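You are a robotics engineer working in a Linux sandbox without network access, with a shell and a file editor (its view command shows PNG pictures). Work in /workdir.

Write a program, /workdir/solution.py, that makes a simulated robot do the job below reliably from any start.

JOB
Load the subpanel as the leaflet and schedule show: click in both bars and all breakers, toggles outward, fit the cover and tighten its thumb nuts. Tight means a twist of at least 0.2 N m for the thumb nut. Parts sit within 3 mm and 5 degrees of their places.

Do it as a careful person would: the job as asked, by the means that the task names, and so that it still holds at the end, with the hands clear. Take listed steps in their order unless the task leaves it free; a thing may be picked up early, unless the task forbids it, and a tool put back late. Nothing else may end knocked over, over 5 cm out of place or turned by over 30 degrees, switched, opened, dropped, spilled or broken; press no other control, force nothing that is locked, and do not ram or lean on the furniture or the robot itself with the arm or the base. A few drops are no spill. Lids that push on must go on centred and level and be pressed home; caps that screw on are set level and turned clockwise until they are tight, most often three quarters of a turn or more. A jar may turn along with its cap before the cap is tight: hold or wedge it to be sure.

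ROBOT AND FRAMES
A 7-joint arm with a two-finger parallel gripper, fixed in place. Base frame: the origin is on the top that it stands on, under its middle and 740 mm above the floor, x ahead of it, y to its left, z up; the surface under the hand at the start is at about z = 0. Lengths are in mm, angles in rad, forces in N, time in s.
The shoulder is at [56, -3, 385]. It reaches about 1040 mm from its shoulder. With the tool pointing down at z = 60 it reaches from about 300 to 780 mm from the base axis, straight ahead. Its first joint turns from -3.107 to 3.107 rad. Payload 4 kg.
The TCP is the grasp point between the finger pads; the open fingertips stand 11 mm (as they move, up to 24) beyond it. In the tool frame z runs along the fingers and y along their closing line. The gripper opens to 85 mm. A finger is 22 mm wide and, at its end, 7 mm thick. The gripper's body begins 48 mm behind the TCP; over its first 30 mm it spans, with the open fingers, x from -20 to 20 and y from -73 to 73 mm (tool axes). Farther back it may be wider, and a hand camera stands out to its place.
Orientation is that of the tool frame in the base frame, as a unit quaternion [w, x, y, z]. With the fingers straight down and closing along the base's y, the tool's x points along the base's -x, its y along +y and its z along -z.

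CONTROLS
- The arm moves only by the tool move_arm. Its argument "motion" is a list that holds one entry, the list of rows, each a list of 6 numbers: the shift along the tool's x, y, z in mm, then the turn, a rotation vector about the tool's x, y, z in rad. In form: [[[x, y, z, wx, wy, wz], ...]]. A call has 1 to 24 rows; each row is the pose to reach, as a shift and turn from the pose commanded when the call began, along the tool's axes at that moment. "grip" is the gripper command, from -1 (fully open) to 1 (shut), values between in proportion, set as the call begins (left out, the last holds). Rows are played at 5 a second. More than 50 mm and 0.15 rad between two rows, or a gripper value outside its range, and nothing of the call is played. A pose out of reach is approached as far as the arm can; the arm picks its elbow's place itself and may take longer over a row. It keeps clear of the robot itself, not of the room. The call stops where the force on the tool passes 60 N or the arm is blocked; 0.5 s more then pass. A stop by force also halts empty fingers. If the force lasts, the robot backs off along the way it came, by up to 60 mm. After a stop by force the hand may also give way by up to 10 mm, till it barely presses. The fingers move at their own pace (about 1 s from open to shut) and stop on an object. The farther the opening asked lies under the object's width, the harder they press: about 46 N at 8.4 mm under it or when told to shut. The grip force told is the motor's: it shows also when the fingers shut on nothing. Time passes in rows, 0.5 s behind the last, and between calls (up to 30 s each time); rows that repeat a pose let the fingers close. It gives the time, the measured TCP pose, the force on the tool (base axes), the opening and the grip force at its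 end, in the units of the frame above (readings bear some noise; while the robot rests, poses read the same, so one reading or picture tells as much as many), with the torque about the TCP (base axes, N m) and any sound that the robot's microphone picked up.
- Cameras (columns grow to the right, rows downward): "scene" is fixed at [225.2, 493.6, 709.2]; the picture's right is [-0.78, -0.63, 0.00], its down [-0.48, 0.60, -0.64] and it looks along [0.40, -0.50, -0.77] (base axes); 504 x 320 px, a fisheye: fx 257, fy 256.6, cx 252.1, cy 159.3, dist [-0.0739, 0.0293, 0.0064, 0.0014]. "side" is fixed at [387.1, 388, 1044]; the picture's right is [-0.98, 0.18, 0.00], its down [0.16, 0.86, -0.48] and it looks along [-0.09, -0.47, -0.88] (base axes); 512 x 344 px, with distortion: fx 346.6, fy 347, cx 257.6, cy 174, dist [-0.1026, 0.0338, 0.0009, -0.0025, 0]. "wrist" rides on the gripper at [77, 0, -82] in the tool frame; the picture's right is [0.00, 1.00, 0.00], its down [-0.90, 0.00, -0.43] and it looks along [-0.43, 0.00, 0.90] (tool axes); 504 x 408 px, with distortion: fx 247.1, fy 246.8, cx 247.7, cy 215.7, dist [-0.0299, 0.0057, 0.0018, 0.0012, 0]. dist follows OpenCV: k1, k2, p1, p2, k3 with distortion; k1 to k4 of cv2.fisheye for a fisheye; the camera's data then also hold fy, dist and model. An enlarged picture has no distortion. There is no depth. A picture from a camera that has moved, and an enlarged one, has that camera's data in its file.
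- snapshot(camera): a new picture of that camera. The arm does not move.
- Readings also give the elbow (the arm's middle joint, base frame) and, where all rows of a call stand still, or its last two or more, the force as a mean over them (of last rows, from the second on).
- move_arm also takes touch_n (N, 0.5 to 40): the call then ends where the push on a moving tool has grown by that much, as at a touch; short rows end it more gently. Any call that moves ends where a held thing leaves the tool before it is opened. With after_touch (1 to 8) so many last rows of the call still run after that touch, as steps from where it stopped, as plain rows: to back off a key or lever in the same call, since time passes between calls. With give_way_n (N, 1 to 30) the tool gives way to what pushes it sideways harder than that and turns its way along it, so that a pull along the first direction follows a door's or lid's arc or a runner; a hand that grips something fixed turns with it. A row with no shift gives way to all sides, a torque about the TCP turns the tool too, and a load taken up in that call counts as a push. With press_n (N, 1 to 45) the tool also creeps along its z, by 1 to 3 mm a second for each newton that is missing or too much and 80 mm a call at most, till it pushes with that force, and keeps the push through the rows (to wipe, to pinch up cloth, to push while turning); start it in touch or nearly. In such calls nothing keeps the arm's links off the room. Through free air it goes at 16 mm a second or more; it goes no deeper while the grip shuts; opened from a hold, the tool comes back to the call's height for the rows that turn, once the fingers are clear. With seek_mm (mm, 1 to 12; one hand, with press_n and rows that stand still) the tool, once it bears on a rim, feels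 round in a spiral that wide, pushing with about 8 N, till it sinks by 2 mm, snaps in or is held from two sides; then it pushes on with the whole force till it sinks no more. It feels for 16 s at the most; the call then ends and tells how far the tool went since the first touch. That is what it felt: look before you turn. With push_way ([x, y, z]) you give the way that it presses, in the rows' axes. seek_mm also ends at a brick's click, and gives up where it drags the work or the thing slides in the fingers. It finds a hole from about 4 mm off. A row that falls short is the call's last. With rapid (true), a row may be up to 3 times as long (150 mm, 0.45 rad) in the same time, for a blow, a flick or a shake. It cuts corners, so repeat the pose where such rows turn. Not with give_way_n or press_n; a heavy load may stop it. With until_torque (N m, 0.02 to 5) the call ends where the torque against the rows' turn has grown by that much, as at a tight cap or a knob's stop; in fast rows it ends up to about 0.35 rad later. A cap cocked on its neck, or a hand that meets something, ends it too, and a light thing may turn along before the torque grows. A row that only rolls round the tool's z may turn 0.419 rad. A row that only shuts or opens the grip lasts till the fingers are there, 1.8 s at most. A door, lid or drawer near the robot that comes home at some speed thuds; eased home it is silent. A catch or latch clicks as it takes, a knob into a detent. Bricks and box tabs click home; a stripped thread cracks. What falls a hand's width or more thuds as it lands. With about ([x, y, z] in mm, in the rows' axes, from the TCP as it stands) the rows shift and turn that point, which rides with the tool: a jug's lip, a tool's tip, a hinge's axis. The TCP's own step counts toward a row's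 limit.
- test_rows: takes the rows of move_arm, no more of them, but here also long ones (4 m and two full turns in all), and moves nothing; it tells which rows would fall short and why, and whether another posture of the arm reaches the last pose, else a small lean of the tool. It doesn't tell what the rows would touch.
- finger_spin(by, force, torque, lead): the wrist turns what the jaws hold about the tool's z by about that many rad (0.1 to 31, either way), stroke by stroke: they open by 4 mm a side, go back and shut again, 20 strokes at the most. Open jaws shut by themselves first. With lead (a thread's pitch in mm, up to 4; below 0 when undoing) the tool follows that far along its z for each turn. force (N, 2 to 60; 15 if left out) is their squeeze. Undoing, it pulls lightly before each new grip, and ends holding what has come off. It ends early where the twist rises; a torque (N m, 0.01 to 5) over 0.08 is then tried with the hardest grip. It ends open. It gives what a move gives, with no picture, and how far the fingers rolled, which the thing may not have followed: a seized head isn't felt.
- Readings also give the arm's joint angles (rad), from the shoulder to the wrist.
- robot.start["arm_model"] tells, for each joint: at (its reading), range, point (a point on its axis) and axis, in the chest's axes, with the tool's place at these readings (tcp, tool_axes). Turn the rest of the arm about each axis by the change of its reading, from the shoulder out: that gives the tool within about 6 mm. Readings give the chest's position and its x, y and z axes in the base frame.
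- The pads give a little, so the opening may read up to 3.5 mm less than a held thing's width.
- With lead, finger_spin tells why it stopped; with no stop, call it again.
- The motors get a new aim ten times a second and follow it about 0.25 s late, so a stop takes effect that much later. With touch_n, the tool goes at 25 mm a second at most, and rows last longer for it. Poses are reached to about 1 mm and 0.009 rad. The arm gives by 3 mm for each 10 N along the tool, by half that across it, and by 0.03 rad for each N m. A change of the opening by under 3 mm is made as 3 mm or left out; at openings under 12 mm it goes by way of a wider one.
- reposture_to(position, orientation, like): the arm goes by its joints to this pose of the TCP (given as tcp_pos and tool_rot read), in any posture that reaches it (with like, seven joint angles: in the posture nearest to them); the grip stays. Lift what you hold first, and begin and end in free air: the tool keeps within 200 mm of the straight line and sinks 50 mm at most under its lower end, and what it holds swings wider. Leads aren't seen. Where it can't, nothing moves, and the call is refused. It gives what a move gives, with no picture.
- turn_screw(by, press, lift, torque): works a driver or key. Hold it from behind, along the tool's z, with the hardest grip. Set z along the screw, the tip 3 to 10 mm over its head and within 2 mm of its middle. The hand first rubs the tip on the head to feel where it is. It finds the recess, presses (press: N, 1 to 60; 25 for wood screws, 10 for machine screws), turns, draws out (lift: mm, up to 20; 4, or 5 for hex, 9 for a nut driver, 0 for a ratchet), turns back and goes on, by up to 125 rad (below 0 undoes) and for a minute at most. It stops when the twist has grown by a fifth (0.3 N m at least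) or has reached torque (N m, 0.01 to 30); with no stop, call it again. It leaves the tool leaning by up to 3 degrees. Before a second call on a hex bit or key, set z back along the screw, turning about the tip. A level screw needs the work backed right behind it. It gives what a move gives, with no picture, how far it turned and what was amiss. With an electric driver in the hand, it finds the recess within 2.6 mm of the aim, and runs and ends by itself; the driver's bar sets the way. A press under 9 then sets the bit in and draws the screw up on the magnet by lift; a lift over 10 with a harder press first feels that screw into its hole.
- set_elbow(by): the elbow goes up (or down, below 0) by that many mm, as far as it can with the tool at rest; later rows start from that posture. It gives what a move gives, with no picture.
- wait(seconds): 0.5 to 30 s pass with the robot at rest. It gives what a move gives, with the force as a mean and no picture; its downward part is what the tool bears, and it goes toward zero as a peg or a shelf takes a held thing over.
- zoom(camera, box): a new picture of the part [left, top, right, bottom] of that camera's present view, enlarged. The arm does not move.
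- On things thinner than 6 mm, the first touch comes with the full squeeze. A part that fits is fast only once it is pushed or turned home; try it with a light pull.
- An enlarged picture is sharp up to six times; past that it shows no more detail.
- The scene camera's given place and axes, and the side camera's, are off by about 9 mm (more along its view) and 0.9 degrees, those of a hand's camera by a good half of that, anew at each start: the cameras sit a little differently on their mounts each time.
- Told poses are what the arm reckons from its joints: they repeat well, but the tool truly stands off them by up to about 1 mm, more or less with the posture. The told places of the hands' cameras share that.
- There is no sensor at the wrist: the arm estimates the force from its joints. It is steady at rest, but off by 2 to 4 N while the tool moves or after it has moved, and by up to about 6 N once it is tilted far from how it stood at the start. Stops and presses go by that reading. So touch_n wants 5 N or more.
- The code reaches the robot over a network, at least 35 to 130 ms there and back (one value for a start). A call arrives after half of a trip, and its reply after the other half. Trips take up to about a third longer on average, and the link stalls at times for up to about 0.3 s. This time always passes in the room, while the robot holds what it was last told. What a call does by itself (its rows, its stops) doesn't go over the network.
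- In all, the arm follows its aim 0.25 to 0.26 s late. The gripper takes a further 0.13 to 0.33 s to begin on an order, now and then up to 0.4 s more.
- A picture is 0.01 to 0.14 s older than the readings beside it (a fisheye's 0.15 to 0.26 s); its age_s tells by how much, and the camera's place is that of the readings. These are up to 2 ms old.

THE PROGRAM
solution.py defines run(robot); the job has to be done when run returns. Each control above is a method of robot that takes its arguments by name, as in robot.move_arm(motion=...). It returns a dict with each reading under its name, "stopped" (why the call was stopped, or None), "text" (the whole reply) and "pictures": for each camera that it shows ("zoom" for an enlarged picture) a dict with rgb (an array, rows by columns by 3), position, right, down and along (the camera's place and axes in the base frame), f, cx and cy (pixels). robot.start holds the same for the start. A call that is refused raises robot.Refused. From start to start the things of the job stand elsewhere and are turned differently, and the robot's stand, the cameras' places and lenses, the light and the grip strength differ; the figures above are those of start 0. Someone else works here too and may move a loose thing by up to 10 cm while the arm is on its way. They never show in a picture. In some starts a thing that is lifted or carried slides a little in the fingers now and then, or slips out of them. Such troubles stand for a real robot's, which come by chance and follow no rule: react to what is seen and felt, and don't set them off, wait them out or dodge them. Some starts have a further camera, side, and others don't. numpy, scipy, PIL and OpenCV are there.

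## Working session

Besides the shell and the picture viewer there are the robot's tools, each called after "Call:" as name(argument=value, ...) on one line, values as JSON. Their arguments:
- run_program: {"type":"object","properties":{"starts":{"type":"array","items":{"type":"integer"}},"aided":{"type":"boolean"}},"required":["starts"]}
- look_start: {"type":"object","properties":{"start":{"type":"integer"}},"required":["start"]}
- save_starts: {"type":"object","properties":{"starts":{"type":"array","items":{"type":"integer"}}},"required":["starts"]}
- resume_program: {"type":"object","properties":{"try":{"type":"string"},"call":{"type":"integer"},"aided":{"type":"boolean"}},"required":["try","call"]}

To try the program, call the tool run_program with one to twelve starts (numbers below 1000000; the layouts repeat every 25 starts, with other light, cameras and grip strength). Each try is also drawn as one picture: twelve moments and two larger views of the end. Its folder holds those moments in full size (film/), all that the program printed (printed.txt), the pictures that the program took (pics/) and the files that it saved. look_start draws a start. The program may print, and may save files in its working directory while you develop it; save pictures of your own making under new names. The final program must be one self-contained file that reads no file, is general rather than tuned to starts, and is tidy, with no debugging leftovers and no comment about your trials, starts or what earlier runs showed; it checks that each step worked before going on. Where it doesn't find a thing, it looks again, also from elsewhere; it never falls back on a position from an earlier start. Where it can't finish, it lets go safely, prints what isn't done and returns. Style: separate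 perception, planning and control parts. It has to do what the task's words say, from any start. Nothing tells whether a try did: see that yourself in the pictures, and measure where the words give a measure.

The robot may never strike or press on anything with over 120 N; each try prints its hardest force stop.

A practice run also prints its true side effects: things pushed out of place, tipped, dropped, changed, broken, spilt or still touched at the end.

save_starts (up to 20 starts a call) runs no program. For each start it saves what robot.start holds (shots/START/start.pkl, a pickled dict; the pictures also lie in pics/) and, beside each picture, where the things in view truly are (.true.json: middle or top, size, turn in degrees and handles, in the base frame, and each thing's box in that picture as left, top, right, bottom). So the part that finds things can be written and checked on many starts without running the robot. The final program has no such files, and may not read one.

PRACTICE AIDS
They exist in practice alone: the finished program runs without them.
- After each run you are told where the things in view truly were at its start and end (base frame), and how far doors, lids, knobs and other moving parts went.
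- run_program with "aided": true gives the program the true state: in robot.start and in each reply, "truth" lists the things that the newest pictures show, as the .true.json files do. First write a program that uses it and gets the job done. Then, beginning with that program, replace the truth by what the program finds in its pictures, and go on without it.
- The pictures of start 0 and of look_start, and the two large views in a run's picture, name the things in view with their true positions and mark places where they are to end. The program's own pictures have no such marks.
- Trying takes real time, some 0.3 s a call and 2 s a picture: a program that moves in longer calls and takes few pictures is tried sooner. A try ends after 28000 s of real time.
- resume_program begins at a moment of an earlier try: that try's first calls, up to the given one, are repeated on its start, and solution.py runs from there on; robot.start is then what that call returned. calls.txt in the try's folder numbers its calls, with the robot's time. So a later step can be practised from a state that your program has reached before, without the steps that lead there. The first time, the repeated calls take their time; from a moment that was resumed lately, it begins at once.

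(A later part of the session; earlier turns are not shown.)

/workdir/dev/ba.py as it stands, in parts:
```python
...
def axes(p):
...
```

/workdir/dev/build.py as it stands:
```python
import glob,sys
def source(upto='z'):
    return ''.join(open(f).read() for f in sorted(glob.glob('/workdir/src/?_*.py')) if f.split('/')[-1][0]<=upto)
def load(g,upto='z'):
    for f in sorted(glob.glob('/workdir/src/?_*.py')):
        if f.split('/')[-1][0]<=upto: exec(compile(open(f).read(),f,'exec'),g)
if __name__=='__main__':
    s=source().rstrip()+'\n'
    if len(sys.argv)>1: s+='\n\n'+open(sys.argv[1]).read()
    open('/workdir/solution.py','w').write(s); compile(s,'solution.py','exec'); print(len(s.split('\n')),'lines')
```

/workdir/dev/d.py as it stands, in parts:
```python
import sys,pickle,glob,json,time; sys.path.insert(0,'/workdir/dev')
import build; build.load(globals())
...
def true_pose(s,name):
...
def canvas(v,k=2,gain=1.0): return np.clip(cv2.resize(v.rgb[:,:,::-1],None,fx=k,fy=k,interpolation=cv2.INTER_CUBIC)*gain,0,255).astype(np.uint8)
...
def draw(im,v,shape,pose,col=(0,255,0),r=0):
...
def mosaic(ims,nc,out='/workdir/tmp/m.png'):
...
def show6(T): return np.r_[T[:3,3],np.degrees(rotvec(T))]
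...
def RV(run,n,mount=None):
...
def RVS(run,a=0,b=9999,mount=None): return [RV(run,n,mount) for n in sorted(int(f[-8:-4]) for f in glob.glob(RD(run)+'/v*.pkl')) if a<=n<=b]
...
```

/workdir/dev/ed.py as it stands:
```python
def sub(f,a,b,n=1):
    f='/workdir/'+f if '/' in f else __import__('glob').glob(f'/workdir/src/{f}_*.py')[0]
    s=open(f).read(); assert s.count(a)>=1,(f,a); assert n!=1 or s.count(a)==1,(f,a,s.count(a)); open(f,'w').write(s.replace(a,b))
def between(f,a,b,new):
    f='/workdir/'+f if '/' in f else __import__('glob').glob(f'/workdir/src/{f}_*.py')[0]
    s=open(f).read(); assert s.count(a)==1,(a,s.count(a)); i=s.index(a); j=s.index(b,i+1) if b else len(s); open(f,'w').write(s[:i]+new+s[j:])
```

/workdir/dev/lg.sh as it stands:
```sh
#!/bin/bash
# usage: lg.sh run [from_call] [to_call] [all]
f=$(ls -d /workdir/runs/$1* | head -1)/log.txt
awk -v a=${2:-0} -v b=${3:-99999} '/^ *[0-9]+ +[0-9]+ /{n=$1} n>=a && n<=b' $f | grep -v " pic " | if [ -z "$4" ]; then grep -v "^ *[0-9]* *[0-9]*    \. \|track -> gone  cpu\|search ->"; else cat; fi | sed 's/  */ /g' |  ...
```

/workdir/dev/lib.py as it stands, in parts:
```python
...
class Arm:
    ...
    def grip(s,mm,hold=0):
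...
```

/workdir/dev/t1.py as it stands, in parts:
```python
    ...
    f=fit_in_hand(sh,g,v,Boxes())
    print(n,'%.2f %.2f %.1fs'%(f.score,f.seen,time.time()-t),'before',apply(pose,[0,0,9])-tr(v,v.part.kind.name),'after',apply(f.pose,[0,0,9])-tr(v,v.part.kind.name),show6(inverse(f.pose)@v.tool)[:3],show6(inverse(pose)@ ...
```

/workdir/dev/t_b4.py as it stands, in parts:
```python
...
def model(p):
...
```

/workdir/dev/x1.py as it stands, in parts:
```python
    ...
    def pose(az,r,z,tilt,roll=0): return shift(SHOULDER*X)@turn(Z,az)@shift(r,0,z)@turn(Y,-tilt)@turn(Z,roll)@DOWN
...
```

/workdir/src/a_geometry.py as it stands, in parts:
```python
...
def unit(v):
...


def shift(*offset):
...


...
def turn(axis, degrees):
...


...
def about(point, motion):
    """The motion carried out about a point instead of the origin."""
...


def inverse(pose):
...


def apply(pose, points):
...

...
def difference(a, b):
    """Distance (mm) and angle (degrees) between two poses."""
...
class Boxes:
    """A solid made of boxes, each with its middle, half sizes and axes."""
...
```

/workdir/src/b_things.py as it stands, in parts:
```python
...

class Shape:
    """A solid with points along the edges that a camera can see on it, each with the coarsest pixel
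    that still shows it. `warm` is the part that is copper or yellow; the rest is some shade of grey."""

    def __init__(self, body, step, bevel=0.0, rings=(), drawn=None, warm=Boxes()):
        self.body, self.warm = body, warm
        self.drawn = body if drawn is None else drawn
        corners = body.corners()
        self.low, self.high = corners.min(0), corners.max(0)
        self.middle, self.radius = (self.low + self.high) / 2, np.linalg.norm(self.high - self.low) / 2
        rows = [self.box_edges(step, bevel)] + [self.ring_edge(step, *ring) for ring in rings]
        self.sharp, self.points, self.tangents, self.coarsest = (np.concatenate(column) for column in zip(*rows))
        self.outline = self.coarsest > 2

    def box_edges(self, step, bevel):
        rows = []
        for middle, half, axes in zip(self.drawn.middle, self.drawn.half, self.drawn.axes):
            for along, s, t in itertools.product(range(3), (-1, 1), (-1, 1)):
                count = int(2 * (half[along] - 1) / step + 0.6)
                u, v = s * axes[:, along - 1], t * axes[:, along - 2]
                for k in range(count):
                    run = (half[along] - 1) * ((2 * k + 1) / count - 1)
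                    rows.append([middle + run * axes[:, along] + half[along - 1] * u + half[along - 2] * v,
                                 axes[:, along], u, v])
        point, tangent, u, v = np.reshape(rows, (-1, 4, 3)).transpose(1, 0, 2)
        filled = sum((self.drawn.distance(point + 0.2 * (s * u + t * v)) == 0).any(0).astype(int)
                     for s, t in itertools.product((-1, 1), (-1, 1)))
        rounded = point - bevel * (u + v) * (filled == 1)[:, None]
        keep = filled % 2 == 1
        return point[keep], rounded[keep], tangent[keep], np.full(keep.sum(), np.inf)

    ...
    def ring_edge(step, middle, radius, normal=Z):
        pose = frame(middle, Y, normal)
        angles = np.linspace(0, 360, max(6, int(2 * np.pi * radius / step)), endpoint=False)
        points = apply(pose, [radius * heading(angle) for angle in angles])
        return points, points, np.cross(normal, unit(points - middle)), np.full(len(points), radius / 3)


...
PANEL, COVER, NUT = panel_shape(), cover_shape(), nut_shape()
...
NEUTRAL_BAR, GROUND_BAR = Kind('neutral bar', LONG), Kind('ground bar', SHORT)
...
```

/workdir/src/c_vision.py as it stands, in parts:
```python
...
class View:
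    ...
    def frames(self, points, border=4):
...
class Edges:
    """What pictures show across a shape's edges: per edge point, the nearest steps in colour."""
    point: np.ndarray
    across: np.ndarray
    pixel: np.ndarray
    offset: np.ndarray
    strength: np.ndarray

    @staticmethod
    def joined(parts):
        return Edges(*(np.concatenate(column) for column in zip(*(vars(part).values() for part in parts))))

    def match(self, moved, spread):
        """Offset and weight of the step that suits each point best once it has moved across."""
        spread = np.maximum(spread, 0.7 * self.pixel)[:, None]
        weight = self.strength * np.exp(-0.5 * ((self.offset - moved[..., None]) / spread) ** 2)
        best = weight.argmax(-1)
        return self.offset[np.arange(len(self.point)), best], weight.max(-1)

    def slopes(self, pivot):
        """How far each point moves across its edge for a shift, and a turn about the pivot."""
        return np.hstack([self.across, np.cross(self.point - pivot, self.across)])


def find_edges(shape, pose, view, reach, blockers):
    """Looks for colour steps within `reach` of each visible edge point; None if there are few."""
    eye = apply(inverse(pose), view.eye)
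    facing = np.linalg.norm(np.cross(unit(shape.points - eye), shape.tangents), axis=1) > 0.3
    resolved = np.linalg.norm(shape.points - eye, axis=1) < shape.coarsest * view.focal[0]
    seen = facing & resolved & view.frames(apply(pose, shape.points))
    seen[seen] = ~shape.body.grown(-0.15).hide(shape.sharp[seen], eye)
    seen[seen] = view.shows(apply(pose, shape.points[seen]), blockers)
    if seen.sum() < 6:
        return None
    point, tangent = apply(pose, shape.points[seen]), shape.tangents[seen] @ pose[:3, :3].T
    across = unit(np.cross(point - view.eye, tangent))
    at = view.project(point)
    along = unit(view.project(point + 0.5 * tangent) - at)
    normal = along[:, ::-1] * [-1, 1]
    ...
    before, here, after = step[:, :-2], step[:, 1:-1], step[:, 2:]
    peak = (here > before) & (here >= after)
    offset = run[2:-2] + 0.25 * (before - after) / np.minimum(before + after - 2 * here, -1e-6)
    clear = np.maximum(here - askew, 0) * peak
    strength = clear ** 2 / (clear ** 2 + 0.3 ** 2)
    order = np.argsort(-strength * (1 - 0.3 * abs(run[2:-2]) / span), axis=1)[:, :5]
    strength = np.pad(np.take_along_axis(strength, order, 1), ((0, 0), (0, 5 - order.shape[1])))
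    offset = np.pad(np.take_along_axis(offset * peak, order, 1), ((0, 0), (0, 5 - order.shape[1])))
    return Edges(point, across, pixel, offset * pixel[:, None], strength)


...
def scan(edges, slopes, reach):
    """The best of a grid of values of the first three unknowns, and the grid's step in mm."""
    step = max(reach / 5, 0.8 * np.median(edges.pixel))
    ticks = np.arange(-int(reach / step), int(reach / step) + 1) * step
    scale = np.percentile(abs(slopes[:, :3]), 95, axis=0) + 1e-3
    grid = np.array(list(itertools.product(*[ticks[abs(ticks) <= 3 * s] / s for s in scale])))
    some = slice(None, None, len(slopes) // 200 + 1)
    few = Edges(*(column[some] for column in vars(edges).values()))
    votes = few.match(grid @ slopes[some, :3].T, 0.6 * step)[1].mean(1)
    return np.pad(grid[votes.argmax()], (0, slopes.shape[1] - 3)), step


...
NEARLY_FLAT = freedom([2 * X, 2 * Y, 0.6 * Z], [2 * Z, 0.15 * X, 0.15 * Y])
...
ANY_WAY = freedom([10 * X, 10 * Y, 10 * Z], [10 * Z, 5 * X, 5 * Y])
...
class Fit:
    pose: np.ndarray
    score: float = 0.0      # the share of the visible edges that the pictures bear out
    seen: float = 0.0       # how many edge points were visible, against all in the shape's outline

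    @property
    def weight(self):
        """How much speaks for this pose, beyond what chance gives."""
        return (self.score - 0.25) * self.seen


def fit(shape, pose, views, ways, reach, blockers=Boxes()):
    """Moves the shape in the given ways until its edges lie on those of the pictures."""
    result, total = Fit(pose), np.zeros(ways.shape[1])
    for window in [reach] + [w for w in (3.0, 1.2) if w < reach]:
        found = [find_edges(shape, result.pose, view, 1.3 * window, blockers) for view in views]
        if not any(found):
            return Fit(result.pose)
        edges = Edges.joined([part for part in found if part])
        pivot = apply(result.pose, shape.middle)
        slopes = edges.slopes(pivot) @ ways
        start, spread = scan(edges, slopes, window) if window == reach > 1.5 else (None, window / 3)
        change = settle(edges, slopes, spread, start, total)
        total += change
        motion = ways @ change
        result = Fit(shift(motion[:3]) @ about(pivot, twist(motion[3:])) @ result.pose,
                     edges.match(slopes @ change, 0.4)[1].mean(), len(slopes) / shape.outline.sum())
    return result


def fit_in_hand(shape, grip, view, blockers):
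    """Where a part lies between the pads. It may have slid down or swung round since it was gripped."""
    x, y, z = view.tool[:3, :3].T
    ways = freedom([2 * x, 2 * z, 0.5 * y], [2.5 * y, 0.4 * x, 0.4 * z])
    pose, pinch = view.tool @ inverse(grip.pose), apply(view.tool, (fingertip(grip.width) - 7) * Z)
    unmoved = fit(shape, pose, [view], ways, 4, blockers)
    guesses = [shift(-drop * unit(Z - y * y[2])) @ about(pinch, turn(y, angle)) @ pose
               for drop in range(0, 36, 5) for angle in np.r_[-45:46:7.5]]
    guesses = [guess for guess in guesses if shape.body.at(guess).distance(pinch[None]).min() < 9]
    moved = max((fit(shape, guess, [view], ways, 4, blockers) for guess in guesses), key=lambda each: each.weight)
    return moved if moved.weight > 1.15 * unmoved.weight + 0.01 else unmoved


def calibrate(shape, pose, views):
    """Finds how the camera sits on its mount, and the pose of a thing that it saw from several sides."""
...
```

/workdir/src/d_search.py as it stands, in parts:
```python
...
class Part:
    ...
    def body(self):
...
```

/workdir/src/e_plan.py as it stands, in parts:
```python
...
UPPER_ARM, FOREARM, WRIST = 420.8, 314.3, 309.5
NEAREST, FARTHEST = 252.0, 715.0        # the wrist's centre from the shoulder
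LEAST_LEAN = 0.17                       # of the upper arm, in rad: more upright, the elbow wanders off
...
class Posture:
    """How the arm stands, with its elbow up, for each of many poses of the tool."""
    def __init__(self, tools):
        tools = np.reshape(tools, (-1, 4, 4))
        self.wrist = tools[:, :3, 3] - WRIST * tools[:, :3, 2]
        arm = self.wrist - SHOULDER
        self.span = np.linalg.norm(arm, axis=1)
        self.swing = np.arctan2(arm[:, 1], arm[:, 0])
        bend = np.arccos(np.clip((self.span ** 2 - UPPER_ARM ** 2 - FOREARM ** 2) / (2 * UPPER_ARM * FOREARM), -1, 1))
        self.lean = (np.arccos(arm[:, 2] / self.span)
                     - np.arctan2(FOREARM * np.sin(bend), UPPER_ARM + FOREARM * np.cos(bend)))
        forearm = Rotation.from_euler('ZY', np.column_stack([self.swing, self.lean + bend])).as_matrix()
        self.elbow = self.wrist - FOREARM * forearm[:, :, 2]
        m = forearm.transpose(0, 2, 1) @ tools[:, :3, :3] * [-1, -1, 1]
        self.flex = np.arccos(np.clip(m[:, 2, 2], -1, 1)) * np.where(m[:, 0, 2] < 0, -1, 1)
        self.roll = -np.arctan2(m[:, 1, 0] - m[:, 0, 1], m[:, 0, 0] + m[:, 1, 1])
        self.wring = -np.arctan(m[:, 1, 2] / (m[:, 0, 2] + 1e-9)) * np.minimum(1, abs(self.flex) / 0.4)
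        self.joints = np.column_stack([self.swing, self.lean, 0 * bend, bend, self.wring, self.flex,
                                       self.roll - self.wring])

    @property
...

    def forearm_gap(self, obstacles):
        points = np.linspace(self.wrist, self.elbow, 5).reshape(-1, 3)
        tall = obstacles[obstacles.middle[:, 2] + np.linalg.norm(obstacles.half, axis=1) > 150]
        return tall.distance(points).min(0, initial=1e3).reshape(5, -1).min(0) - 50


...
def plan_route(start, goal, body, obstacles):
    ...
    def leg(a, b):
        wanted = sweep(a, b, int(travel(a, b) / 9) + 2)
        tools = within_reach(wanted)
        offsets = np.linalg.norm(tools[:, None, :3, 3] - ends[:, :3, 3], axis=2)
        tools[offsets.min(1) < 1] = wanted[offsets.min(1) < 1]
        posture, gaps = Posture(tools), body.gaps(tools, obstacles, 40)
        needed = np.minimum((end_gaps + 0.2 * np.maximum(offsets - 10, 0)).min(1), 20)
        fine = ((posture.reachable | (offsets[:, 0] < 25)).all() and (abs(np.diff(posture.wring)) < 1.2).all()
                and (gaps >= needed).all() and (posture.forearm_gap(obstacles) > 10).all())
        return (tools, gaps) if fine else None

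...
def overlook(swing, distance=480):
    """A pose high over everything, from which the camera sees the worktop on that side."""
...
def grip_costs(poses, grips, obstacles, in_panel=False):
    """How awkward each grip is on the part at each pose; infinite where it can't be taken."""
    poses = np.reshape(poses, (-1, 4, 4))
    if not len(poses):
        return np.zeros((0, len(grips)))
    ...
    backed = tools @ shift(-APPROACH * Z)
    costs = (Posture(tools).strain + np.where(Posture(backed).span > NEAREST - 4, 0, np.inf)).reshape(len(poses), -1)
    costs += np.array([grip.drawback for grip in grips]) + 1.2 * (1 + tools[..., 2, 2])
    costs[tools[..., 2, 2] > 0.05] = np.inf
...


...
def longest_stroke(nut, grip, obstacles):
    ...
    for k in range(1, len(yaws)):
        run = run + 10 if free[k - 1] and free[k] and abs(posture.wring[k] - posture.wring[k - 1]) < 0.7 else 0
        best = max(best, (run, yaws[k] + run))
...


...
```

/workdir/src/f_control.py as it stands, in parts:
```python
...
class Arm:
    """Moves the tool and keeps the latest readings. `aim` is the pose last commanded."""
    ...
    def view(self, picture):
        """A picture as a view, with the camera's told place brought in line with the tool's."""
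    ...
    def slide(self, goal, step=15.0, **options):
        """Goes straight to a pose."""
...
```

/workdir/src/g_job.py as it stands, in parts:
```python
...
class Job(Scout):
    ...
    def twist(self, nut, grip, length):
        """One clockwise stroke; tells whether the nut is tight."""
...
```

View /workdir/tmp/m.png

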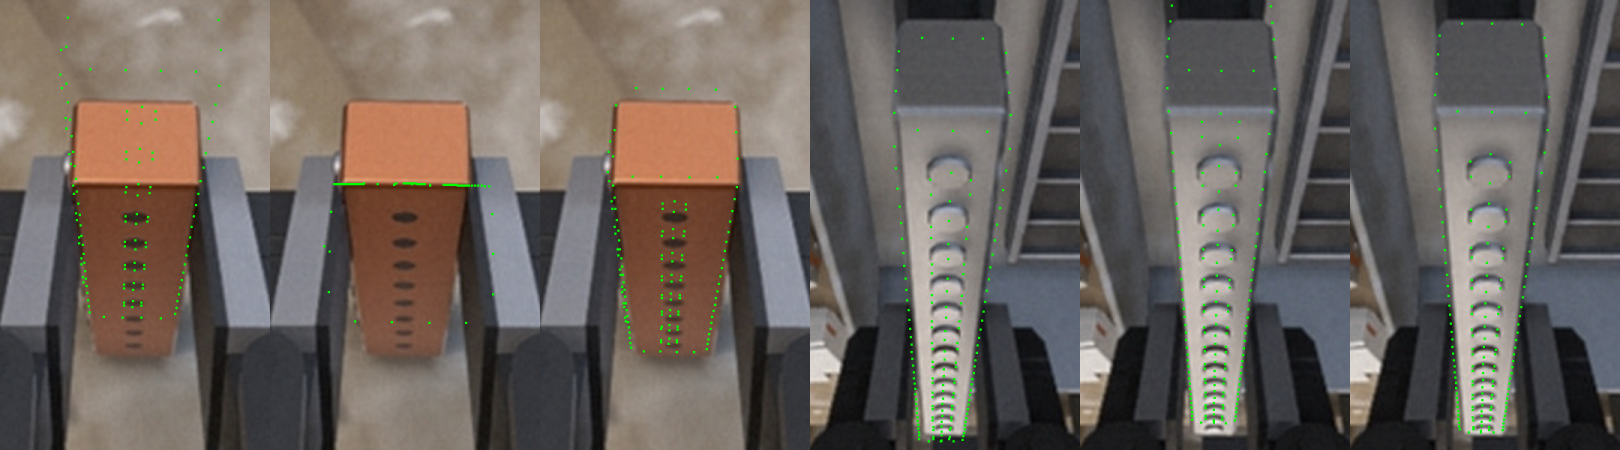

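```bash
cd /workdir && cat > /tmp/e.py <<'EOF'
import sys; sys.path.insert(0,'/workdir/dev')
from ed import *
between('b','class Shape:','    def box_edges','''class Shape:
    """A solid with points along the edges that a camera can see on it: those of its boxes, and
    rings (middle, radius, normal). `warm` is the part that is copper or yellow; the rest is grey."""

    def __init__(self, body, step, bevel=0.0, rings=(), drawn=None, warm=Boxes()):
        self.body, self.warm = body, warm
        self.drawn = body if drawn is None else drawn
        corners = body.corners()
        self.low, self.high = corners.min(0), corners.max(0)
        self.middle, self.radius = (self.low + self.high) / 2, np.linalg.norm(self.high - self.low) / 2
        rows = [self.box_edges(step, bevel)] + [self.ring_edge(step, *ring) for ring in rings]
        self.sharp, self.points, pieces, self.discs = (np.vstack(column) for column in zip(*rows))
        self.tangents, self.lengths = unit(pieces), np.linalg.norm(pieces, axis=1)
        self.outline = ~self.discs.any(1)       # `discs` holds radius times normal for the small rings

''')
sub('b','''                                 axes[:, along], u, v])''','''                                 axes[:, along] * 2 * half[along] / count, u, v])''')
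sub('b','point, tangent, u, v = np','point, piece, u, v = np')
sub('b','return point[keep], rounded[keep], tangent[keep], np.full(keep.sum(), np.inf)','return point[keep], rounded[keep], piece[keep], 0 * point[keep]')
sub('b','''        return points, points, np.cross(normal, unit(points - middle)), np.full(len(points), radius / 3)''',
'''        pieces = np.cross(normal, points - middle) * 2 * np.pi / len(angles)
        return points, points, pieces, np.tile(normal * radius * (radius < 5), (len(angles), 1))''')
sub('c','''    facing = np.linalg.norm(np.cross(unit(shape.points - eye), shape.tangents), axis=1) > 0.3
    resolved = np.linalg.norm(shape.points - eye, axis=1) < shape.coarsest * view.focal[0]
    seen = facing & resolved & view.frames(apply(pose, shape.points))
''','''    sight, grain = unit(shape.points - eye), np.linalg.norm(shape.points - eye, axis=1) / view.focal[0]
    facing = np.linalg.norm(np.cross(sight, shape.tangents), axis=1)
    resolved = shape.outline | (abs((sight * shape.discs).sum(1)) > 2.5 * grain)
    seen = (facing > 0.3) & resolved & view.frames(apply(pose, shape.points))
''')
sub('c','return Edges(point, across, pixel, offset * pixel[:, None], strength)','return Edges(point, across, pixel, (shape.lengths * facing / grain)[seen], offset * pixel[:, None], strength)')
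sub('c','''    pixel: np.ndarray
''','''    pixel: np.ndarray       # mm per pixel across the edge
    length: np.ndarray      # of the point's piece of edge, in pixels
''')
sub('c','''
    @property
    def weight(self):
        """How much speaks for this pose, beyond what chance gives."""
        return (self.score - 0.25) * self.seen
''','''    weight: float = 0.0     # how many pixels of edge speak for it, beyond what chance gives
''')
sub('c','''        result = Fit(shift(motion[:3]) @ about(pivot, twist(motion[3:])) @ result.pose,
                     edges.match(slopes @ change, 0.4)[1].mean(), len(slopes) / shape.outline.sum())''',
'''        matched = edges.match(slopes @ change, 0.4)[1]
        result = Fit(shift(motion[:3]) @ about(pivot, twist(motion[3:])) @ result.pose, matched.mean(),
                     len(slopes) / shape.outline.sum(), (matched - 0.3) @ edges.length)''')
sub('c','0.6 * step)[1].mean(1)','0.6 * step)[1] @ few.length')
sub('c','1.15 * unmoved.weight + 0.01','1.1 * unmoved.weight + 10')
EOF
python /tmp/e.py; sed -i "s/'%.2f %.2f %.1fs'%(f.score,f.seen,time.time()-t)/'%.2f %.2f %.0f'%(f.score,f.seen,f.weight)/" dev/t1.py; python dev/t1.py
```

```text
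60 0.76 0.89 [-1.28 -0.16 -0.61] [ 0.61 -0.31  0.8   0.2   0.    0.11]
84 0.55 1.01 [ 3.06 -0.24 -0.08] [ 2.47 -0.08  0.71 -0.01  1.6   0.19]
114 0.74 0.92 [ 0.04 -1.22 -0.23] [ 0.43  1.75 -0.23  0.    0.    0.28]
117 0.61 0.94 [-0.29 -0.14 -0.02] [ 0.05 -1.21 -0.02  0.03 -0.   -0.11]
149 0.85 1.10 [-0.17  0.48 -0.49] [-0.48 -0.32  0.31  0.01 -0.03 -0.01]
152 0.83 0.95 [-0.97 -0.43  0.03] [ 0.03 -1.14 -0.44 -0.14  0.   -0.09]
72 0.59 0.51 147 before [ 0.21 -0.71  2.24] after [ 1.12 -0.84 -0.87] [-22.44  66.06   8.25] [-0.15  0.08 -0.75]
74 0.62 0.51 145 before [ 1.05 -1.11  2.43] after [ 1.94 -0.75  0.18] [-21.68  65.61   8.16] [-0.05  0.06  0.35]
96 0.59 0.49 216 before [-0.2  -0.06  2.81] after [ 0.66 -0.33  0.44] [-0.26  9.11 33.47] [-0.44  0.12  0.4 ]
98 0.63 0.46 232 before [-0.46 -0.51  5.52] after [ 1.63 -0.44  2.18] [ 0.06  8.53 34.37] [0.68 0.03 0.17]
100 0.62 0.46 220 before [-1.49 -0.29  5.35] after [ 0.6  -0.14  2.  ] [ 0.15  8.55 34.38] [ 0.71 -0.    0.14]
103 0.54 0.51 163 before [-0.74 -0.25  5.36] after [-0.43 -0.73  1.97] [-0.22  9.63 34.5 ] [-0.35  0.07  0.38]
105 0.59 0.46 195 before [-0.04  0.84  5.85] after [-0.06 -0.56  0.22] [ 0.02  9.73 36.22] [2.46 0.01 0.26]
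107 0.56 0.46 151 before [-0.45  0.53  5.13] after [-0.09 -0.24 -0.13] [ 0.   10.09 36.04] [ 1.53 -0.01  0.16]
127 0.60 0.75 275 before [-0.25  0.05 -0.14] after [-1.28  0.16  0.43] [ 0.14  1.09 28.21] [ 0.21 -0.03  0.1 ]
162 0.80 0.21 130 before [ 0.39  0.05 25.51] after [-0.28 -1.9  -1.93] [20.56 37.23  8.9 ] [0.53 0.05 0.89]
164 0.51 0.63 121 before [ 6.09  9.79 22.67] after [3.15 4.64 7.75] [25.42 23.67  8.85] [0.41 0.03 5.85]
170 0.55 0.46 149 before [12.92 -8.03 19.39] after [12.39 -8.05 21.72] [ 9.18 20.13  9.32] [ -0.1    0.07 -43.8 ]
```

```bash
cd /workdir && cat > dev/t2.py <<'EOF'
from d import *
ims=[]
v=RV('020',84); p=[p for p in v.scene.loose if p.kind is NEUTRAL_BAR][0]; sh=p.model.shape
f=fit(sh,p.pose,[v],NEARLY_FLAT,5); print([t for t in v.d['truth'] if 'neutral' in t['name']],apply(p.pose,[0,0,9]),apply(f.pose,[0,0,9]),v.eye,p.pose[:3,:3])
for q in (p.pose,f.pose):
    im=canvas(v,1.5); draw(im,v,sh,q,(0,255,0),0); ims.append(im)
mosaic(ims,2)
EOF
python dev/t2.py; dev/lg.sh 020 73 92 all
```

```text
[{'name': 'neutral bar', 'centre': [44.0, 580.0, 70.0], 'size': [14.0, 140.0, 18.0], 'yaw': -90.0, 'tilt': 90, 'foot_top_z': [0.0, 140.0]}] [ 46.35 577.04  70.  ] [ 47.06 579.76  69.92] [130.75 575.69 203.79] [[ 0. -0.  1.]
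 [ 1.  0. -0.]
 [ 0.  1.  0.]]
 73 145 . 2 p [ 45.7 554.1 163.1] F [ 3.7 -1.1 -0.1] Tz 0.44 op 18.0 q [ 1.4 1.3 -0.2 2.4 0. -1.8 0.2] el 515
 74 145 fit check_hold s=0.58 seen=0.40 [-2.8 1.8 0.3 0.1 0. -0.9]
 74 145 carry -> place=False tilt=75 cpu=0.4
 74 145 set_down 
 75 146 . 2 p [ 45.5 555.3 142.3] F [ 3.7 -1. 0.7] Tz 0.48 op 18.0 q [ 1.4 1.3 -0.2 2.3 0. -1.8 0.2] el 484
 76 147 . 3 touch_n=10 p [ 45.1 555.9 135.6] F [ 4.6 -2.2 3.9] Tz 0.67 op 18.0 q [ 1.4 1.4 -0.2 2.3 0. -1.8 0.2] el 477
 76 147 let_go snapped=False
 77 148 . 1 p [ 45.3 555.1 135.7] F [ 4. -1.3 3. ] Tz 0.65 op 18.0 q [ 1.4 1.4 -0.2 2.3 0. -1.8 0.2] el 475
 78 149 . 1 grip=0.29 p [ 45.6 554. 135.5] F [ 4.5 -1.9 1.7] Tz 0.66 op 30.0 q [ 1.4 1.4 -0.2 2.3 0. -1.8 0.2] el 474
 79 151 . 3 p [ 44.9 520.5 143.8] F [ 5.2 -0.3 1.7] Tz 0.66 op 30.0 q [ 1.4 1.4 -0.2 2.4 0. -2. 0.2] el 457
 79 151 pick_up <neutral b [ 46 577 70] +y s=0.75 g=0.3 scr=1.0>
 80 156 . 1 grip=0.39 p [ 45.1 520.5 143.9] F [ 5.3 -0.3 1.6] Tz 0.67 op 26.0 q [ 1.4 1.4 -0.2 2.4 0. -2. 0.2] el 458
 81 162 . 17 p [ 75.7 538.1 189.1] F [-0.5 -0.8 0.1] Tz 0.03 op 26.0 q [ 1.3 0.9 -0.1 1.2 -0.2 1.2 0.7] el 650
 82 165 . 16 p [ 99.3 576.5 97.3] F [-2.3 -1.2 -0.2] Tz -0.03 op 26.0 q [ 0.9 1.5 -0.6 0.9 -0.3 1.4 2.2] el 426
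 83 167 . set_elbow by=300 p [ 99.1 576.6 97.6] F [-0.9 -1.4 0.8] Tz -0.13 op 26.0 q [ 1. 1.4 -0.2 0.9 -0.7 1.5 2.3] el 453 out of reach, approached as far as the arm can: row 1
 84 167 fit pick_up s=0.81 seen=0.55 [ 2.6 -0.5 -0.2 0.1 1.6 0.3]
 85 168 . 1 p [ 98.6 580.3 96.5] F [-0.2 -1.1 -0.1] Tz 0.03 op 26.0 q [ 1. 1.4 -0.2 0.8 -0.7 1.5 2.3] el 444
 86 170 . 7 touch_n=12 p [ 68.6 580.4 79.2] F [-0.3 -1.1 1. ] Tz -0.01 op 26.0 q [ 1. 1.4 -0.2 0.9 -0.7 1.4 2.3] el 441
 87 171 . 1 p [ 68.4 580.3 79. ] F [ 0.6 -0.9 0.6] Tz -0.02 op 26.0 q [ 1. 1.4 -0.2 0.9 -0.7 1.4 2.3] el 439
 88 171 . 1 p [ 68.6 580.4 80.4] F [ 0.9 -1.8 0.8] Tz -0.17 op 26.0 q [ 1. 1.4 -0.2 0.9 -0.7 1.4 2.3] el 440
 89 172 . 1 p [ 68.1 580.6 80.4] F [-0.2 -2.1 0.3] Tz -0.32 op 26.0 q [ 1. 1.4 -0.2 0.9 -0.7 1.4 2.4] el 442
 90 173 . 1 p [ 68. 580.5 78.7] F [-2.1 -1.4 1.1] Tz -0.11 op 26.0 q [ 1. 1.5 -0.2 0.9 -0.7 1.5 2.3] el 436
 91 174 . 1 grip=1.0 p [ 68. 580.5 78.7] F [-2.2 -1.5 1.1] Tz -0.11 op 14.0 q [ 1. 1.5 -0.2 0.9 -0.7 1.5 2.3] el 436
 92 176 . 3 p [ 68.1 580.5 98.4] F [-1.3 -3.2 -1. ] Tz -0.25 op 14.0 q [ 1.1 1.4 -0.2 0.9 -0.7 1.5 2.3] el 454
 92 176 pick_up -> w=14 tilt=60 cpu=0.2
```

View /workdir/tmp/m.png

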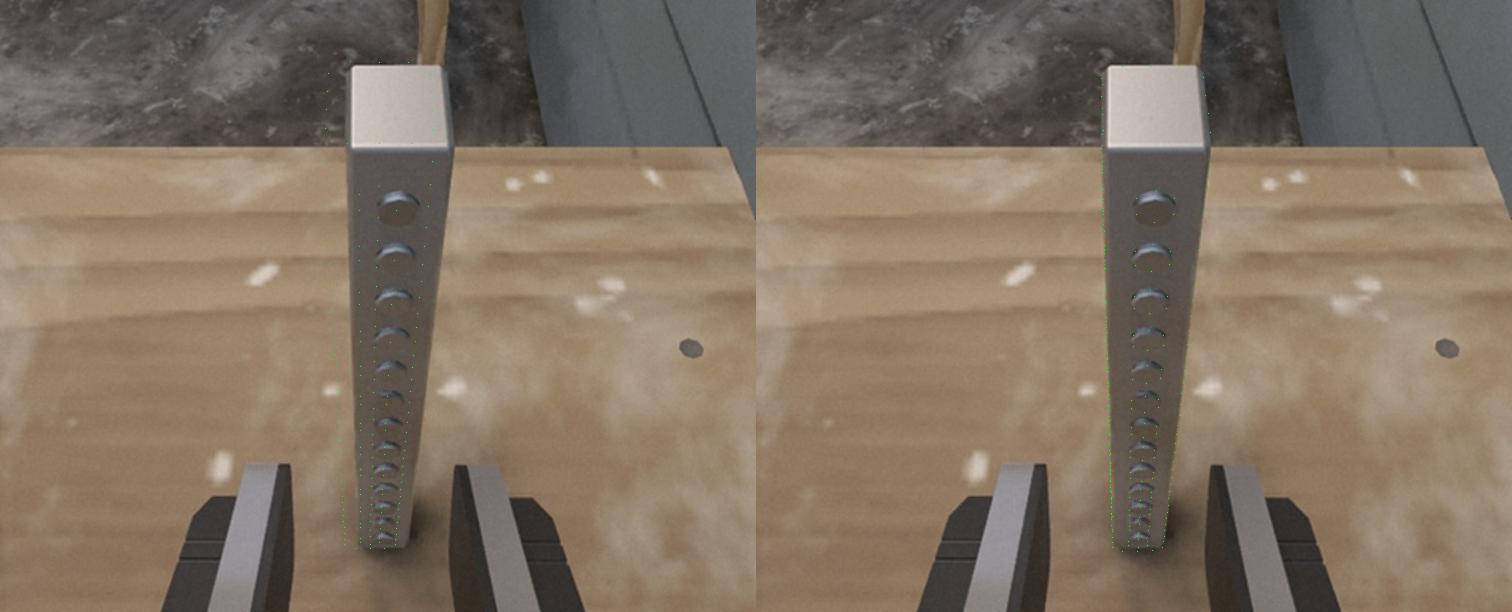

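```bash
cd /workdir && grep -h measure_panel runs/018*/log.txt runs/020*/log.txt; cat dev/t_cal.py dev/t_hand.py; cat > dev/t2.py <<'EOF'
from d import *
for run in ('018','020'):
    V=[v for v in RVS(run,10,30) if 'dist' not in v.d][:4]; P=true_pose(8,'subpanel')
    m,f=calibrate(PANEL,P,V); print([v.n for v in V],show6(m),show6(f.pose),f.score)
    for v in V:
        g=fit(PANEL,f.pose,[v],ANY_WAY,2); print('  ',show6(inverse(f.pose)@g.pose),round(g.score,2))
print(P)
EOF
python dev/t2.py
```

```text
  25     38 measure_panel -> (True, array([-0.2, -0.4,  1.1, -0.3,  0. , -1.1]), array([310.9,  99.7,   0. ,   0. ,   0. , -89.2])) cpu=1.6
  28     47 measure_panel -> (True, array([-1.2,  0.1,  1. , -0.2,  0.2, -0.9]), array([310.8,  99.5,   0. ,   0. ,   0. , -89.5])) cpu=1.9
from d import *
P=panel_shape(); print(len(P.points)); M={}
for s in STARTS:
    V=views(s,'z?'); T=true_pose(s,'subpanel'); t0=time.time()
    m,f=calibrate(P,shift(6,-5,0)@T@turn(Z,1),V); t0=time.time()-t0
    each=[show6(inverse(f.pose)@fit(P,f.pose,[v],freedom([10*X,10*Y,10*Z],[10*Z]),1.2).pose)[[0,1,2,5]] for v in V]
    print(s,show6(m),round(f.score,2),show6(inverse(T)@f.pose)[[0,1,5]],'sd',np.std(each,0),round(t0,2)); M[s]=(m,f.pose)
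pickle.dump(M,open('/workdir/tmp/cal.pkl','wb'))
ims=[]
for v in V[:2]:
    im=canvas(v); draw(im,v,Shape(P.body,1.5,drawn=P.drawn),f.pose); wire(im,v,v.fingers); ims.append(im)
mosaic(ims,2)
from d import *
ims=[]
for n in ('op0','op26','op60','op85'):
    v=LV(f'runs/008_start8/{n}'); im=canvas(v,1.5,1.6); wire(im,v,fingers(v.opening).at(v.tool)); ims.append(im[200:])
mosaic(ims,2)
import pickle
for s in range(0,25,3):
    st=pickle.load(open(f'shots/{s}/start.pkl','rb')); p=st['pictures']['wrist']; q=st['tool_rot']; T=shift(st['tcp_pos']); T[:3,:3]=Rotation.from_quat([*q[1:],q[0]]).as_matrix()
    print(s,show6(inverse(CAMERA_ON_TOOL)@inverse(T)@frame(p['position'],np.array(p['right']),p['along'])),p['rgb'].shape,p['f'],p['cx'],p['cy'],st['tcp_pos'])
from t_scene import NAMES
P=np.array([apply(inverse(true_pose(s,'subpanel')),t['centre']) for s in range(25) for t in truth_things(s) if t['name'] in NAMES and 'cover' not in t['name']])
print(np.percentile(P,[0,2,10,90,98,100],axis=0))
print(np.array([apply(inverse(true_pose(s,'subpanel')),SHOULDER)[:2] for s in range(25)]).round().T)
[18, 20, 22, 24] [-0.18 -0.38  1.12 -0.3   0.02 -1.13] [310.9   99.74   0.     0.     0.   -89.23] 0.7486382817491097
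   [ 0.02 -0.07 -0.11 -0.07 -0.01 -0.  ] 0.75
   [-0.13 -0.01  0.04 -0.02 -0.   -0.  ] 0.77
   [ 0.11  0.13  0.12  0.08 -0.02 -0.01] 0.75
   [ 0.09 -0.09  0.04 -0.11  0.02  0.01] 0.75
[20, 22, 25, 27] [-1.2   0.11  1.03 -0.22  0.15 -0.85] [310.77  99.46   0.     0.     0.   -89.48] 0.7145941080489437
   [-0.09 -0.05  0.12 -0.13 -0.17  0.03] 0.77
   [ 0.02 -0.07 -0.2  -0.08 -0.19  0.02] 0.72
   [-0.02  0.53 -0.35  0.09  0.14 -0.07] 0.67
   [ 0.16 -0.16 -0.08  0.01  0.06 -0.01] 0.78
[[  0.   1.   0. 310.]
 [ -1.   0.   0. 100.]
 [  0.   0.   1.   0.]
 [  0.   0.   0.   1.]]
```

```bash
cd /workdir && cat > dev/x1.py <<'EOF'
import sys
np.set_printoptions(precision=2, suppress=True, linewidth=220)
def run(robot):
    import pickle
    robot.start['pictures']={'wrist':pickle.load(open('/workdir/runs/020_start8/state00.pkl','rb'))['lens']}
    arm=Arm(robot); rd=arm.read; arm.r=robot.start
    def read(r): rd(r); arm.r=r
    arm.read=read
    def show(tag): print(tag,arm.r['time'],arm.joints,Posture(arm.tool).joints[0],np.round(difference(arm.aim,arm.tool),1),[l[:200] for l in arm.r['text'].split('\n')[11:] if 'chest' not in l])
    show('start')
    try: read(robot.reposture_to(position=arm.r['tcp_pos'],orientation=arm.r['tool_rot'],like=Posture(arm.tool).joints[0].tolist())); show('rep')
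    except robot.Refused as e: print(e)
EOF
python dev/build.py dev/x1.py; tail -3 runs/020_start8/calls.txt | cut -c1-200
```

```text
1865 lines
173 308.9 s move_arm
174 312.0 s move_arm
175 313.8 s set_elbow
```

Call:
resume_program(try="020_start8", call=175)

```text
start 8: the program ran to its end; ended at 314 s after 1 calls; force stops 0; side effects: sub ground is still touched; picture: runs/021_start8/film.png
truly, at the start (base frame, mm): subpanel middle [310.0, 100.0, 42.0], turned -90.0 degrees; panel cover middle [254.0, -234.0, 9.0], turned -92.0 degrees; neutral bar middle [469.0, -1.0, 7.0], turned 7.0 degrees; ground bar middle [503.0, -310.0, 7.0], turned -79.0 degrees; dryer breaker middle [370.0, 407.0, 25.0], turned -4.0 degrees; fifteen amp breaker middle [284.0, 457.0, 34.0], turned -88.0 degrees; ground fault breaker middle [96.0, 306.0, 12.0], turned -78.0 degrees; fifteen amp breaker middle [240.0, 633.0, 12.0], turned -148.0 degrees; fifteen amp breaker middle [200.0, 503.0, 12.0], turned -44.0 degrees; ground fault breaker middle [462.0, 301.0, 12.0], turned 42.0 degrees; twenty amp breaker middle [486.0, 587.0, 12.0], turned -151.0 degrees; arc fault breaker middle [88.0, 418.0, 12.0], turned -173.0 degrees; twenty amp breaker middle [350.0, 561.0, 12.0], turned -99.0 degrees; range breaker middle [491.0, 477.0, 25.0], turned 100.0 degrees; arc fault breaker middle [212.0, 317.0, 12.0], turned 119.0 degrees; twenty amp breaker middle [360.0, 286.0, 12.0], turned 33.0 degrees
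truly, at the end (base frame, mm): subpanel middle [310.0, 100.0, 42.0], turned -90.0 degrees; panel cover middle [254.0, -234.0, 9.0], turned -92.0 degrees; neutral bar middle [310.0, 213.0, 47.0], turned 90.0 degrees; ground bar middle [442.0, -264.0, 369.0], turned 144.0 degrees; dryer breaker middle [370.0, 407.0, 25.0], turned -4.0 degrees; fifteen amp breaker middle [284.0, 457.0, 34.0], turned -88.0 degrees; ground fault breaker middle [96.0, 306.0, 12.0], turned -78.0 degrees; fifteen amp breaker middle [240.0, 633.0, 12.0], turned -148.0 degrees; fifteen amp breaker middle [200.0, 503.0, 12.0], turned -44.0 degrees; ground fault breaker middle [462.0, 301.0, 12.0], turned 42.0 degrees; twenty amp breaker middle [486.0, 587.0, 12.0], turned -151.0 degrees; arc fault breaker middle [88.0, 418.0, 12.0], turned -173.0 degrees; twenty amp breaker middle [350.0, 561.0, 12.0], turned -99.0 degrees; range breaker middle [491.0, 477.0, 25.0], turned 100.0 degrees; arc fault breaker middle [212.0, 317.0, 12.0], turned 119.0 degrees; twenty amp breaker middle [360.0, 286.0, 12.0], turned 33.0 degrees
start 313.8 [-0.93  0.31 -0.44  1.56 -2.98 -1.09  3.  ] [-0.6   0.27  0.    1.57  0.    1.08 -0.  ] [0. 0.] []
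it found no way there; nothing moved
```

```bash
cd /workdir && python - <<'EOF'
s=open('dev/x1.py').read()
s=s.replace("    try: read(","    print(arm.slide(arm.tool@about(-WRIST*Z,turn(Y,52)),45)); show('tilt')\n    try: read(")
open('dev/x1.py','w').write(s)
EOF
python dev/build.py dev/x1.py; python - <<'EOF'
import sys; sys.path.insert(0,'/workdir/dev')
from d import *
for a in (52,-52): T=overlook(0)@about(-WRIST*Z,turn(Y,a)); print(a,T[:3,3],Posture(T).joints)
EOF
```

```text
1866 lines
52 [753.83   0.   567.06] [[ 0.    0.27  0.    1.58 -0.    0.17  0.  ]]
-52 [276.71  -0.   465.65] [[0.   0.27 0.   1.58 0.   1.99 0.  ]]
```

Call:
resume_program(try="020_start8", call=175)

```text
start 8: the program ran to its end; ended at 316 s after 2 calls; force stops 0; side effects: sub ground is still touched; picture: runs/022_start8/film.png
truly, at the start (base frame, mm): subpanel middle [310.0, 100.0, 42.0], turned -90.0 degrees; panel cover middle [254.0, -234.0, 9.0], turned -92.0 degrees; neutral bar middle [469.0, -1.0, 7.0], turned 7.0 degrees; ground bar middle [503.0, -310.0, 7.0], turned -79.0 degrees; dryer breaker middle [370.0, 407.0, 25.0], turned -4.0 degrees; fifteen amp breaker middle [284.0, 457.0, 34.0], turned -88.0 degrees; ground fault breaker middle [96.0, 306.0, 12.0], turned -78.0 degrees; fifteen amp breaker middle [240.0, 633.0, 12.0], turned -148.0 degrees; fifteen amp breaker middle [200.0, 503.0, 12.0], turned -44.0 degrees; ground fault breaker middle [462.0, 301.0, 12.0], turned 42.0 degrees; twenty amp breaker middle [486.0, 587.0, 12.0], turned -151.0 degrees; arc fault breaker middle [88.0, 418.0, 12.0], turned -173.0 degrees; twenty amp breaker middle [350.0, 561.0, 12.0], turned -99.0 degrees; range breaker middle [491.0,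 477.0, 25.0], turned 100.0 degrees; arc fault breaker middle [212.0, 317.0, 12.0], turned 119.0 degrees; twenty amp breaker middle [360.0, 286.0, 12.0], turned 33.0 degrees
truly, at the end (base frame, mm): subpanel middle [310.0, 100.0, 42.0], turned -90.0 degrees; panel cover middle [254.0, -234.0, 9.0], turned -92.0 degrees; neutral bar middle [310.0, 213.0, 47.0], turned 90.0 degrees; ground bar middle [644.0, -403.0, 533.0], turned 145.0 degrees; dryer breaker middle [370.0, 407.0, 25.0], turned -4.0 degrees; fifteen amp breaker middle [284.0, 457.0, 34.0], turned -88.0 degrees; ground fault breaker middle [96.0, 306.0, 12.0], turned -78.0 degrees; fifteen amp breaker middle [240.0, 633.0, 12.0], turned -148.0 degrees; fifteen amp breaker middle [200.0, 503.0, 12.0], turned -44.0 degrees; ground fault breaker middle [462.0, 301.0, 12.0], turned 42.0 degrees; twenty amp breaker middle [486.0, 587.0, 12.0], turned -151.0 degrees; arc fault breaker middle [88.0, 418.0, 12.0], turned -173.0 degrees; twenty amp breaker middle [350.0, 561.0, 12.0], turned -99.0 degrees; range breaker middle [491.0, 477.0, 25.0], turned 100.0 degrees; arc fault breaker middle [212.0, 317.0, 12.0], turned 119.0 degrees; twenty amp breaker middle [360.0, 286.0, 12.0], turned 33.0 degrees
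start 313.8 [-0.93  0.31 -0.44  1.56 -2.98 -1.09  3.  ] [-0.6   0.27  0.    1.57  0.    1.08 -0.  ] [0. 0.] []
None
tilt 315.8 [-1.07  0.35 -0.65  1.55 -2.18 -0.28  2.32] [-0.6   0.28  0.    1.57  0.02  0.19 -0.02] [0.7 0.2] []
it found no way there; nothing moved
```

```bash
cd /workdir && python - <<'EOF'
s=open('dev/x1.py').read()
s=s[:s.index("    try: read(")]+'''    def rep(tag,T,like=True):
        q=np.roll(Rotation.from_matrix(T[:3,:3]).as_quat(),1)
        kw=dict(like=(Posture(T).joints[0] if like is True else like).tolist()) if like is not None else {}
        try: read(robot.reposture_to(position=T[:3,3].tolist(),orientation=q.tolist(),**kw)); arm.aim=T; show(tag); return abs(arm.joints[4])<1
        except robot.Refused as e: print(tag,e)
    T=arm.tool
    rep('cur',T,arm.joints) or rep('down',shift(-60*Z)@T) or rep('back',overlook(-34)) or rep('low',shift(-150*Z)@overlook(-34)) or rep('none',T,None)
    if abs(arm.joints[4])>1:
        arm.slide(arm.tool@about(-WRIST*Z,turn(Y,10)),45); show('tilt'); rep('same',arm.tool)
    if abs(arm.joints[4])>1:
        arm.slide(arm.tool@about(-WRIST*Z,turn(Y,15)),45); show('tilt'); rep('same',arm.tool)
    if abs(arm.joints[4])>1:
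        arm.slide(arm.tool@about(-WRIST*Z,turn(Y,-50)),45); show('tilt')
'''
open('dev/x1.py','w').write(s)
EOF
python dev/build.py dev/x1.py
```

```text
1877 lines
```

Call:
resume_program(try="020_start8", call=175)

```text
start 8: the program ran to its end; ended at 333 s after 11 calls; force stops 0; side effects: sub ground is still touched; picture: runs/023_start8/film.png
truly, at the start (base frame, mm): subpanel middle [310.0, 100.0, 42.0], turned -90.0 degrees; panel cover middle [254.0, -234.0, 9.0], turned -92.0 degrees; neutral bar middle [469.0, -1.0, 7.0], turned 7.0 degrees; ground bar middle [503.0, -310.0, 7.0], turned -79.0 degrees; dryer breaker middle [370.0, 407.0, 25.0], turned -4.0 degrees; fifteen amp breaker middle [284.0, 457.0, 34.0], turned -88.0 degrees; ground fault breaker middle [96.0, 306.0, 12.0], turned -78.0 degrees; fifteen amp breaker middle [240.0, 633.0, 12.0], turned -148.0 degrees; fifteen amp breaker middle [200.0, 503.0, 12.0], turned -44.0 degrees; ground fault breaker middle [462.0, 301.0, 12.0], turned 42.0 degrees; twenty amp breaker middle [486.0, 587.0, 12.0], turned -151.0 degrees; arc fault breaker middle [88.0, 418.0, 12.0], turned -173.0 degrees; twenty amp breaker middle [350.0, 561.0, 12.0], turned -99.0 degrees; range breaker middle [491.0, 477.0, 25.0], turned 100.0 degrees; arc fault breaker middle [212.0, 317.0, 12.0], turned 119.0 degrees; twenty amp breaker middle [360.0, 286.0, 12.0], turned 33.0 degrees
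truly, at the end (base frame, mm): subpanel middle [310.0, 100.0, 42.0], turned -90.0 degrees; panel cover middle [254.0, -234.0, 9.0], turned -92.0 degrees; neutral bar middle [310.0, 213.0, 47.0], turned 90.0 degrees; ground bar middle [561.0, -346.0, 425.0], turned 144.0 degrees; dryer breaker middle [370.0, 407.0, 25.0], turned -4.0 degrees; fifteen amp breaker middle [284.0, 457.0, 34.0], turned -88.0 degrees; ground fault breaker middle [96.0, 306.0, 12.0], turned -78.0 degrees; fifteen amp breaker middle [240.0, 633.0, 12.0], turned -148.0 degrees; fifteen amp breaker middle [200.0, 503.0, 12.0], turned -44.0 degrees; ground fault breaker middle [462.0, 301.0, 12.0], turned 42.0 degrees; twenty amp breaker middle [486.0, 587.0, 12.0], turned -151.0 degrees; arc fault breaker middle [88.0, 418.0, 12.0], turned -173.0 degrees; twenty amp breaker middle [350.0, 561.0, 12.0], turned -99.0 degrees; range breaker middle [491.0, 477.0, 25.0], turned 100.0 degrees; arc fault breaker middle [212.0, 317.0, 12.0], turned 119.0 degrees; twenty amp breaker middle [360.0, 286.0, 12.0], turned 33.0 degrees
start 313.8 [-0.93  0.31 -0.44  1.56 -2.98 -1.09  3.  ] [-0.6   0.27  0.    1.57  0.    1.08 -0.  ] [0. 0.] []
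None
tilt 315.9 [-1.07  0.34 -0.65  1.56 -2.18 -0.28  2.32] [-0.6   0.28  0.    1.57  0.02  0.18 -0.01] [0.5 0.1] []
cur 316.8 [-1.07  0.34 -0.65  1.55 -2.18 -0.28  2.32] [-0.6   0.28  0.    1.57  0.02  0.18 -0.02] [0.7 0.2] []
down it found no way there; nothing moved
back it found no way there; nothing moved
low it found no way there; nothing moved
none 317.9 [-1.11  0.36 -0.72  1.55 -2.11 -0.3   2.27] [-0.6   0.28  0.    1.57  0.02  0.18 -0.02] [0.5 0.1] []
tilt 319.4 [-0.72  0.28 -0.15  1.57 -1.76 -0.05  1.79] [-0.6   0.27  0.    1.57  0.02  0.01 -0.02] [0.7 0.2] []
same 325.8 [-0.59  0.27  0.01  1.58 -1.5  -0.    1.5 ] [-0.6   0.27  0.    1.58  0.05  0.01 -0.05] [0.3 0.4] []
tilt 329.2 [ 0.09  0.36  0.98  1.6  -2.44  0.38  2.17] [-0.6   0.27  0.    1.58 -0.02 -0.26  0.02] [0.9 0.1] []
same it found no way there; nothing moved
tilt 333.3 [ 0.13  0.38  1.04  1.6  -0.66  0.73  0.52] [-0.6   0.28  0.    1.57  0.02  0.62 -0.02] [0.4 0.2] []
```

```bash
cd /workdir && python dev/t_plan.py > tmp/plan_before.txt; cat > /tmp/e.py <<'EOF'
import sys; sys.path.insert(0,'/workdir/dev')
from ed import *
sub('e','''        self.flex = np.arccos(np.clip(m[:, 2, 2], -1, 1)) * np.where(m[:, 0, 2] < 0, -1, 1)
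''','''        self.flex = np.arccos(np.clip(m[:, 2, 2], -1, 1))
        self.tuck = m[:, 0, 2]      # how far the hand bends inward; bent outward, the wrist is apt to flip over
''')
sub('e','''-np.arctan(m[:, 1, 2] / (m[:, 0, 2] + 1e-9)) * np.minimum(1, abs(self.flex) / 0.4)
        self.joints = np.column_stack([self.swing, self.lean, 0 * bend, bend, self.wring, self.flex,
                                       self.roll - self.wring])
''','''-np.arctan2(m[:, 1, 2], self.tuck) * np.minimum(1, self.flex / 0.4)
''')
between('e','    @property\n    def reachable','    def forearm_gap','''    @property
    def reachable(self):
        return ((self.span > NEAREST - 1) & (self.span < FARTHEST + 1) & (self.lean > LEAST_LEAN - 0.02)
                & (abs(self.swing) < 2.6) & (self.flex < 1.9) & (self.tuck > -0.1 * self.flex ** 2)
                & (abs(self.roll) < 2.8) & (abs(self.roll - self.wring) < 2.8))

    @property
    def strain(self):
        """Grows toward the joints' ends; infinite beyond them."""
        excess = np.maximum([abs(self.roll - self.wring) - 1.5, abs(self.wring) - 0.6, NEAREST + 15 - self.span,
                             self.span - FARTHEST + 40, 0.35 - self.lean, 0.2 - self.tuck], 0)
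        return np.where(self.reachable, [0.33, 0.5, 2e-3, 3e-4, 10, 10] @ excess ** 2, np.inf)

''')
sub('e','''        fine = ((posture.reachable | (offsets[:, 0] < 25)).all() and (abs(np.diff(posture.wring)) < 1.2).all()
                and (gaps >= needed).all() and (posture.forearm_gap(obstacles) > 10).all())
        return (tools, gaps) if fine else None''','''        fine = (posture.reachable | (offsets[:, 0] < 25)) & (gaps >= needed) & (posture.forearm_gap(obstacles) > 10)
        return (tools, gaps) if fine.all() else None''')
sub('e',' and abs(posture.wring[k] - posture.wring[k - 1]) < 0.7','')
sub('e','''    costs += np.array([grip.drawback for grip in grips]) + 1.2 * (1 + tools[..., 2, 2])''','''    costs += np.array([grip.drawback for grip in grips]) + (5 if in_panel else 1.2) * (1 + tools[..., 2, 2])''')
sub('e','''np.where(Posture(backed).span > NEAREST - 4, 0, np.inf)''','''np.where(Posture(backed).span > NEAREST - 4, 0, np.inf)''')
EOF
python /tmp/e.py; python dev/t_plan.py > tmp/plan_after.txt; grep -o FAIL tmp/plan_before.txt | wc -l;  cat tmp/plan_after.txt
```

```text
Still running in the background as job /tmp/bash_jobs.1000/bc62af919e98 (pid 5062).
```

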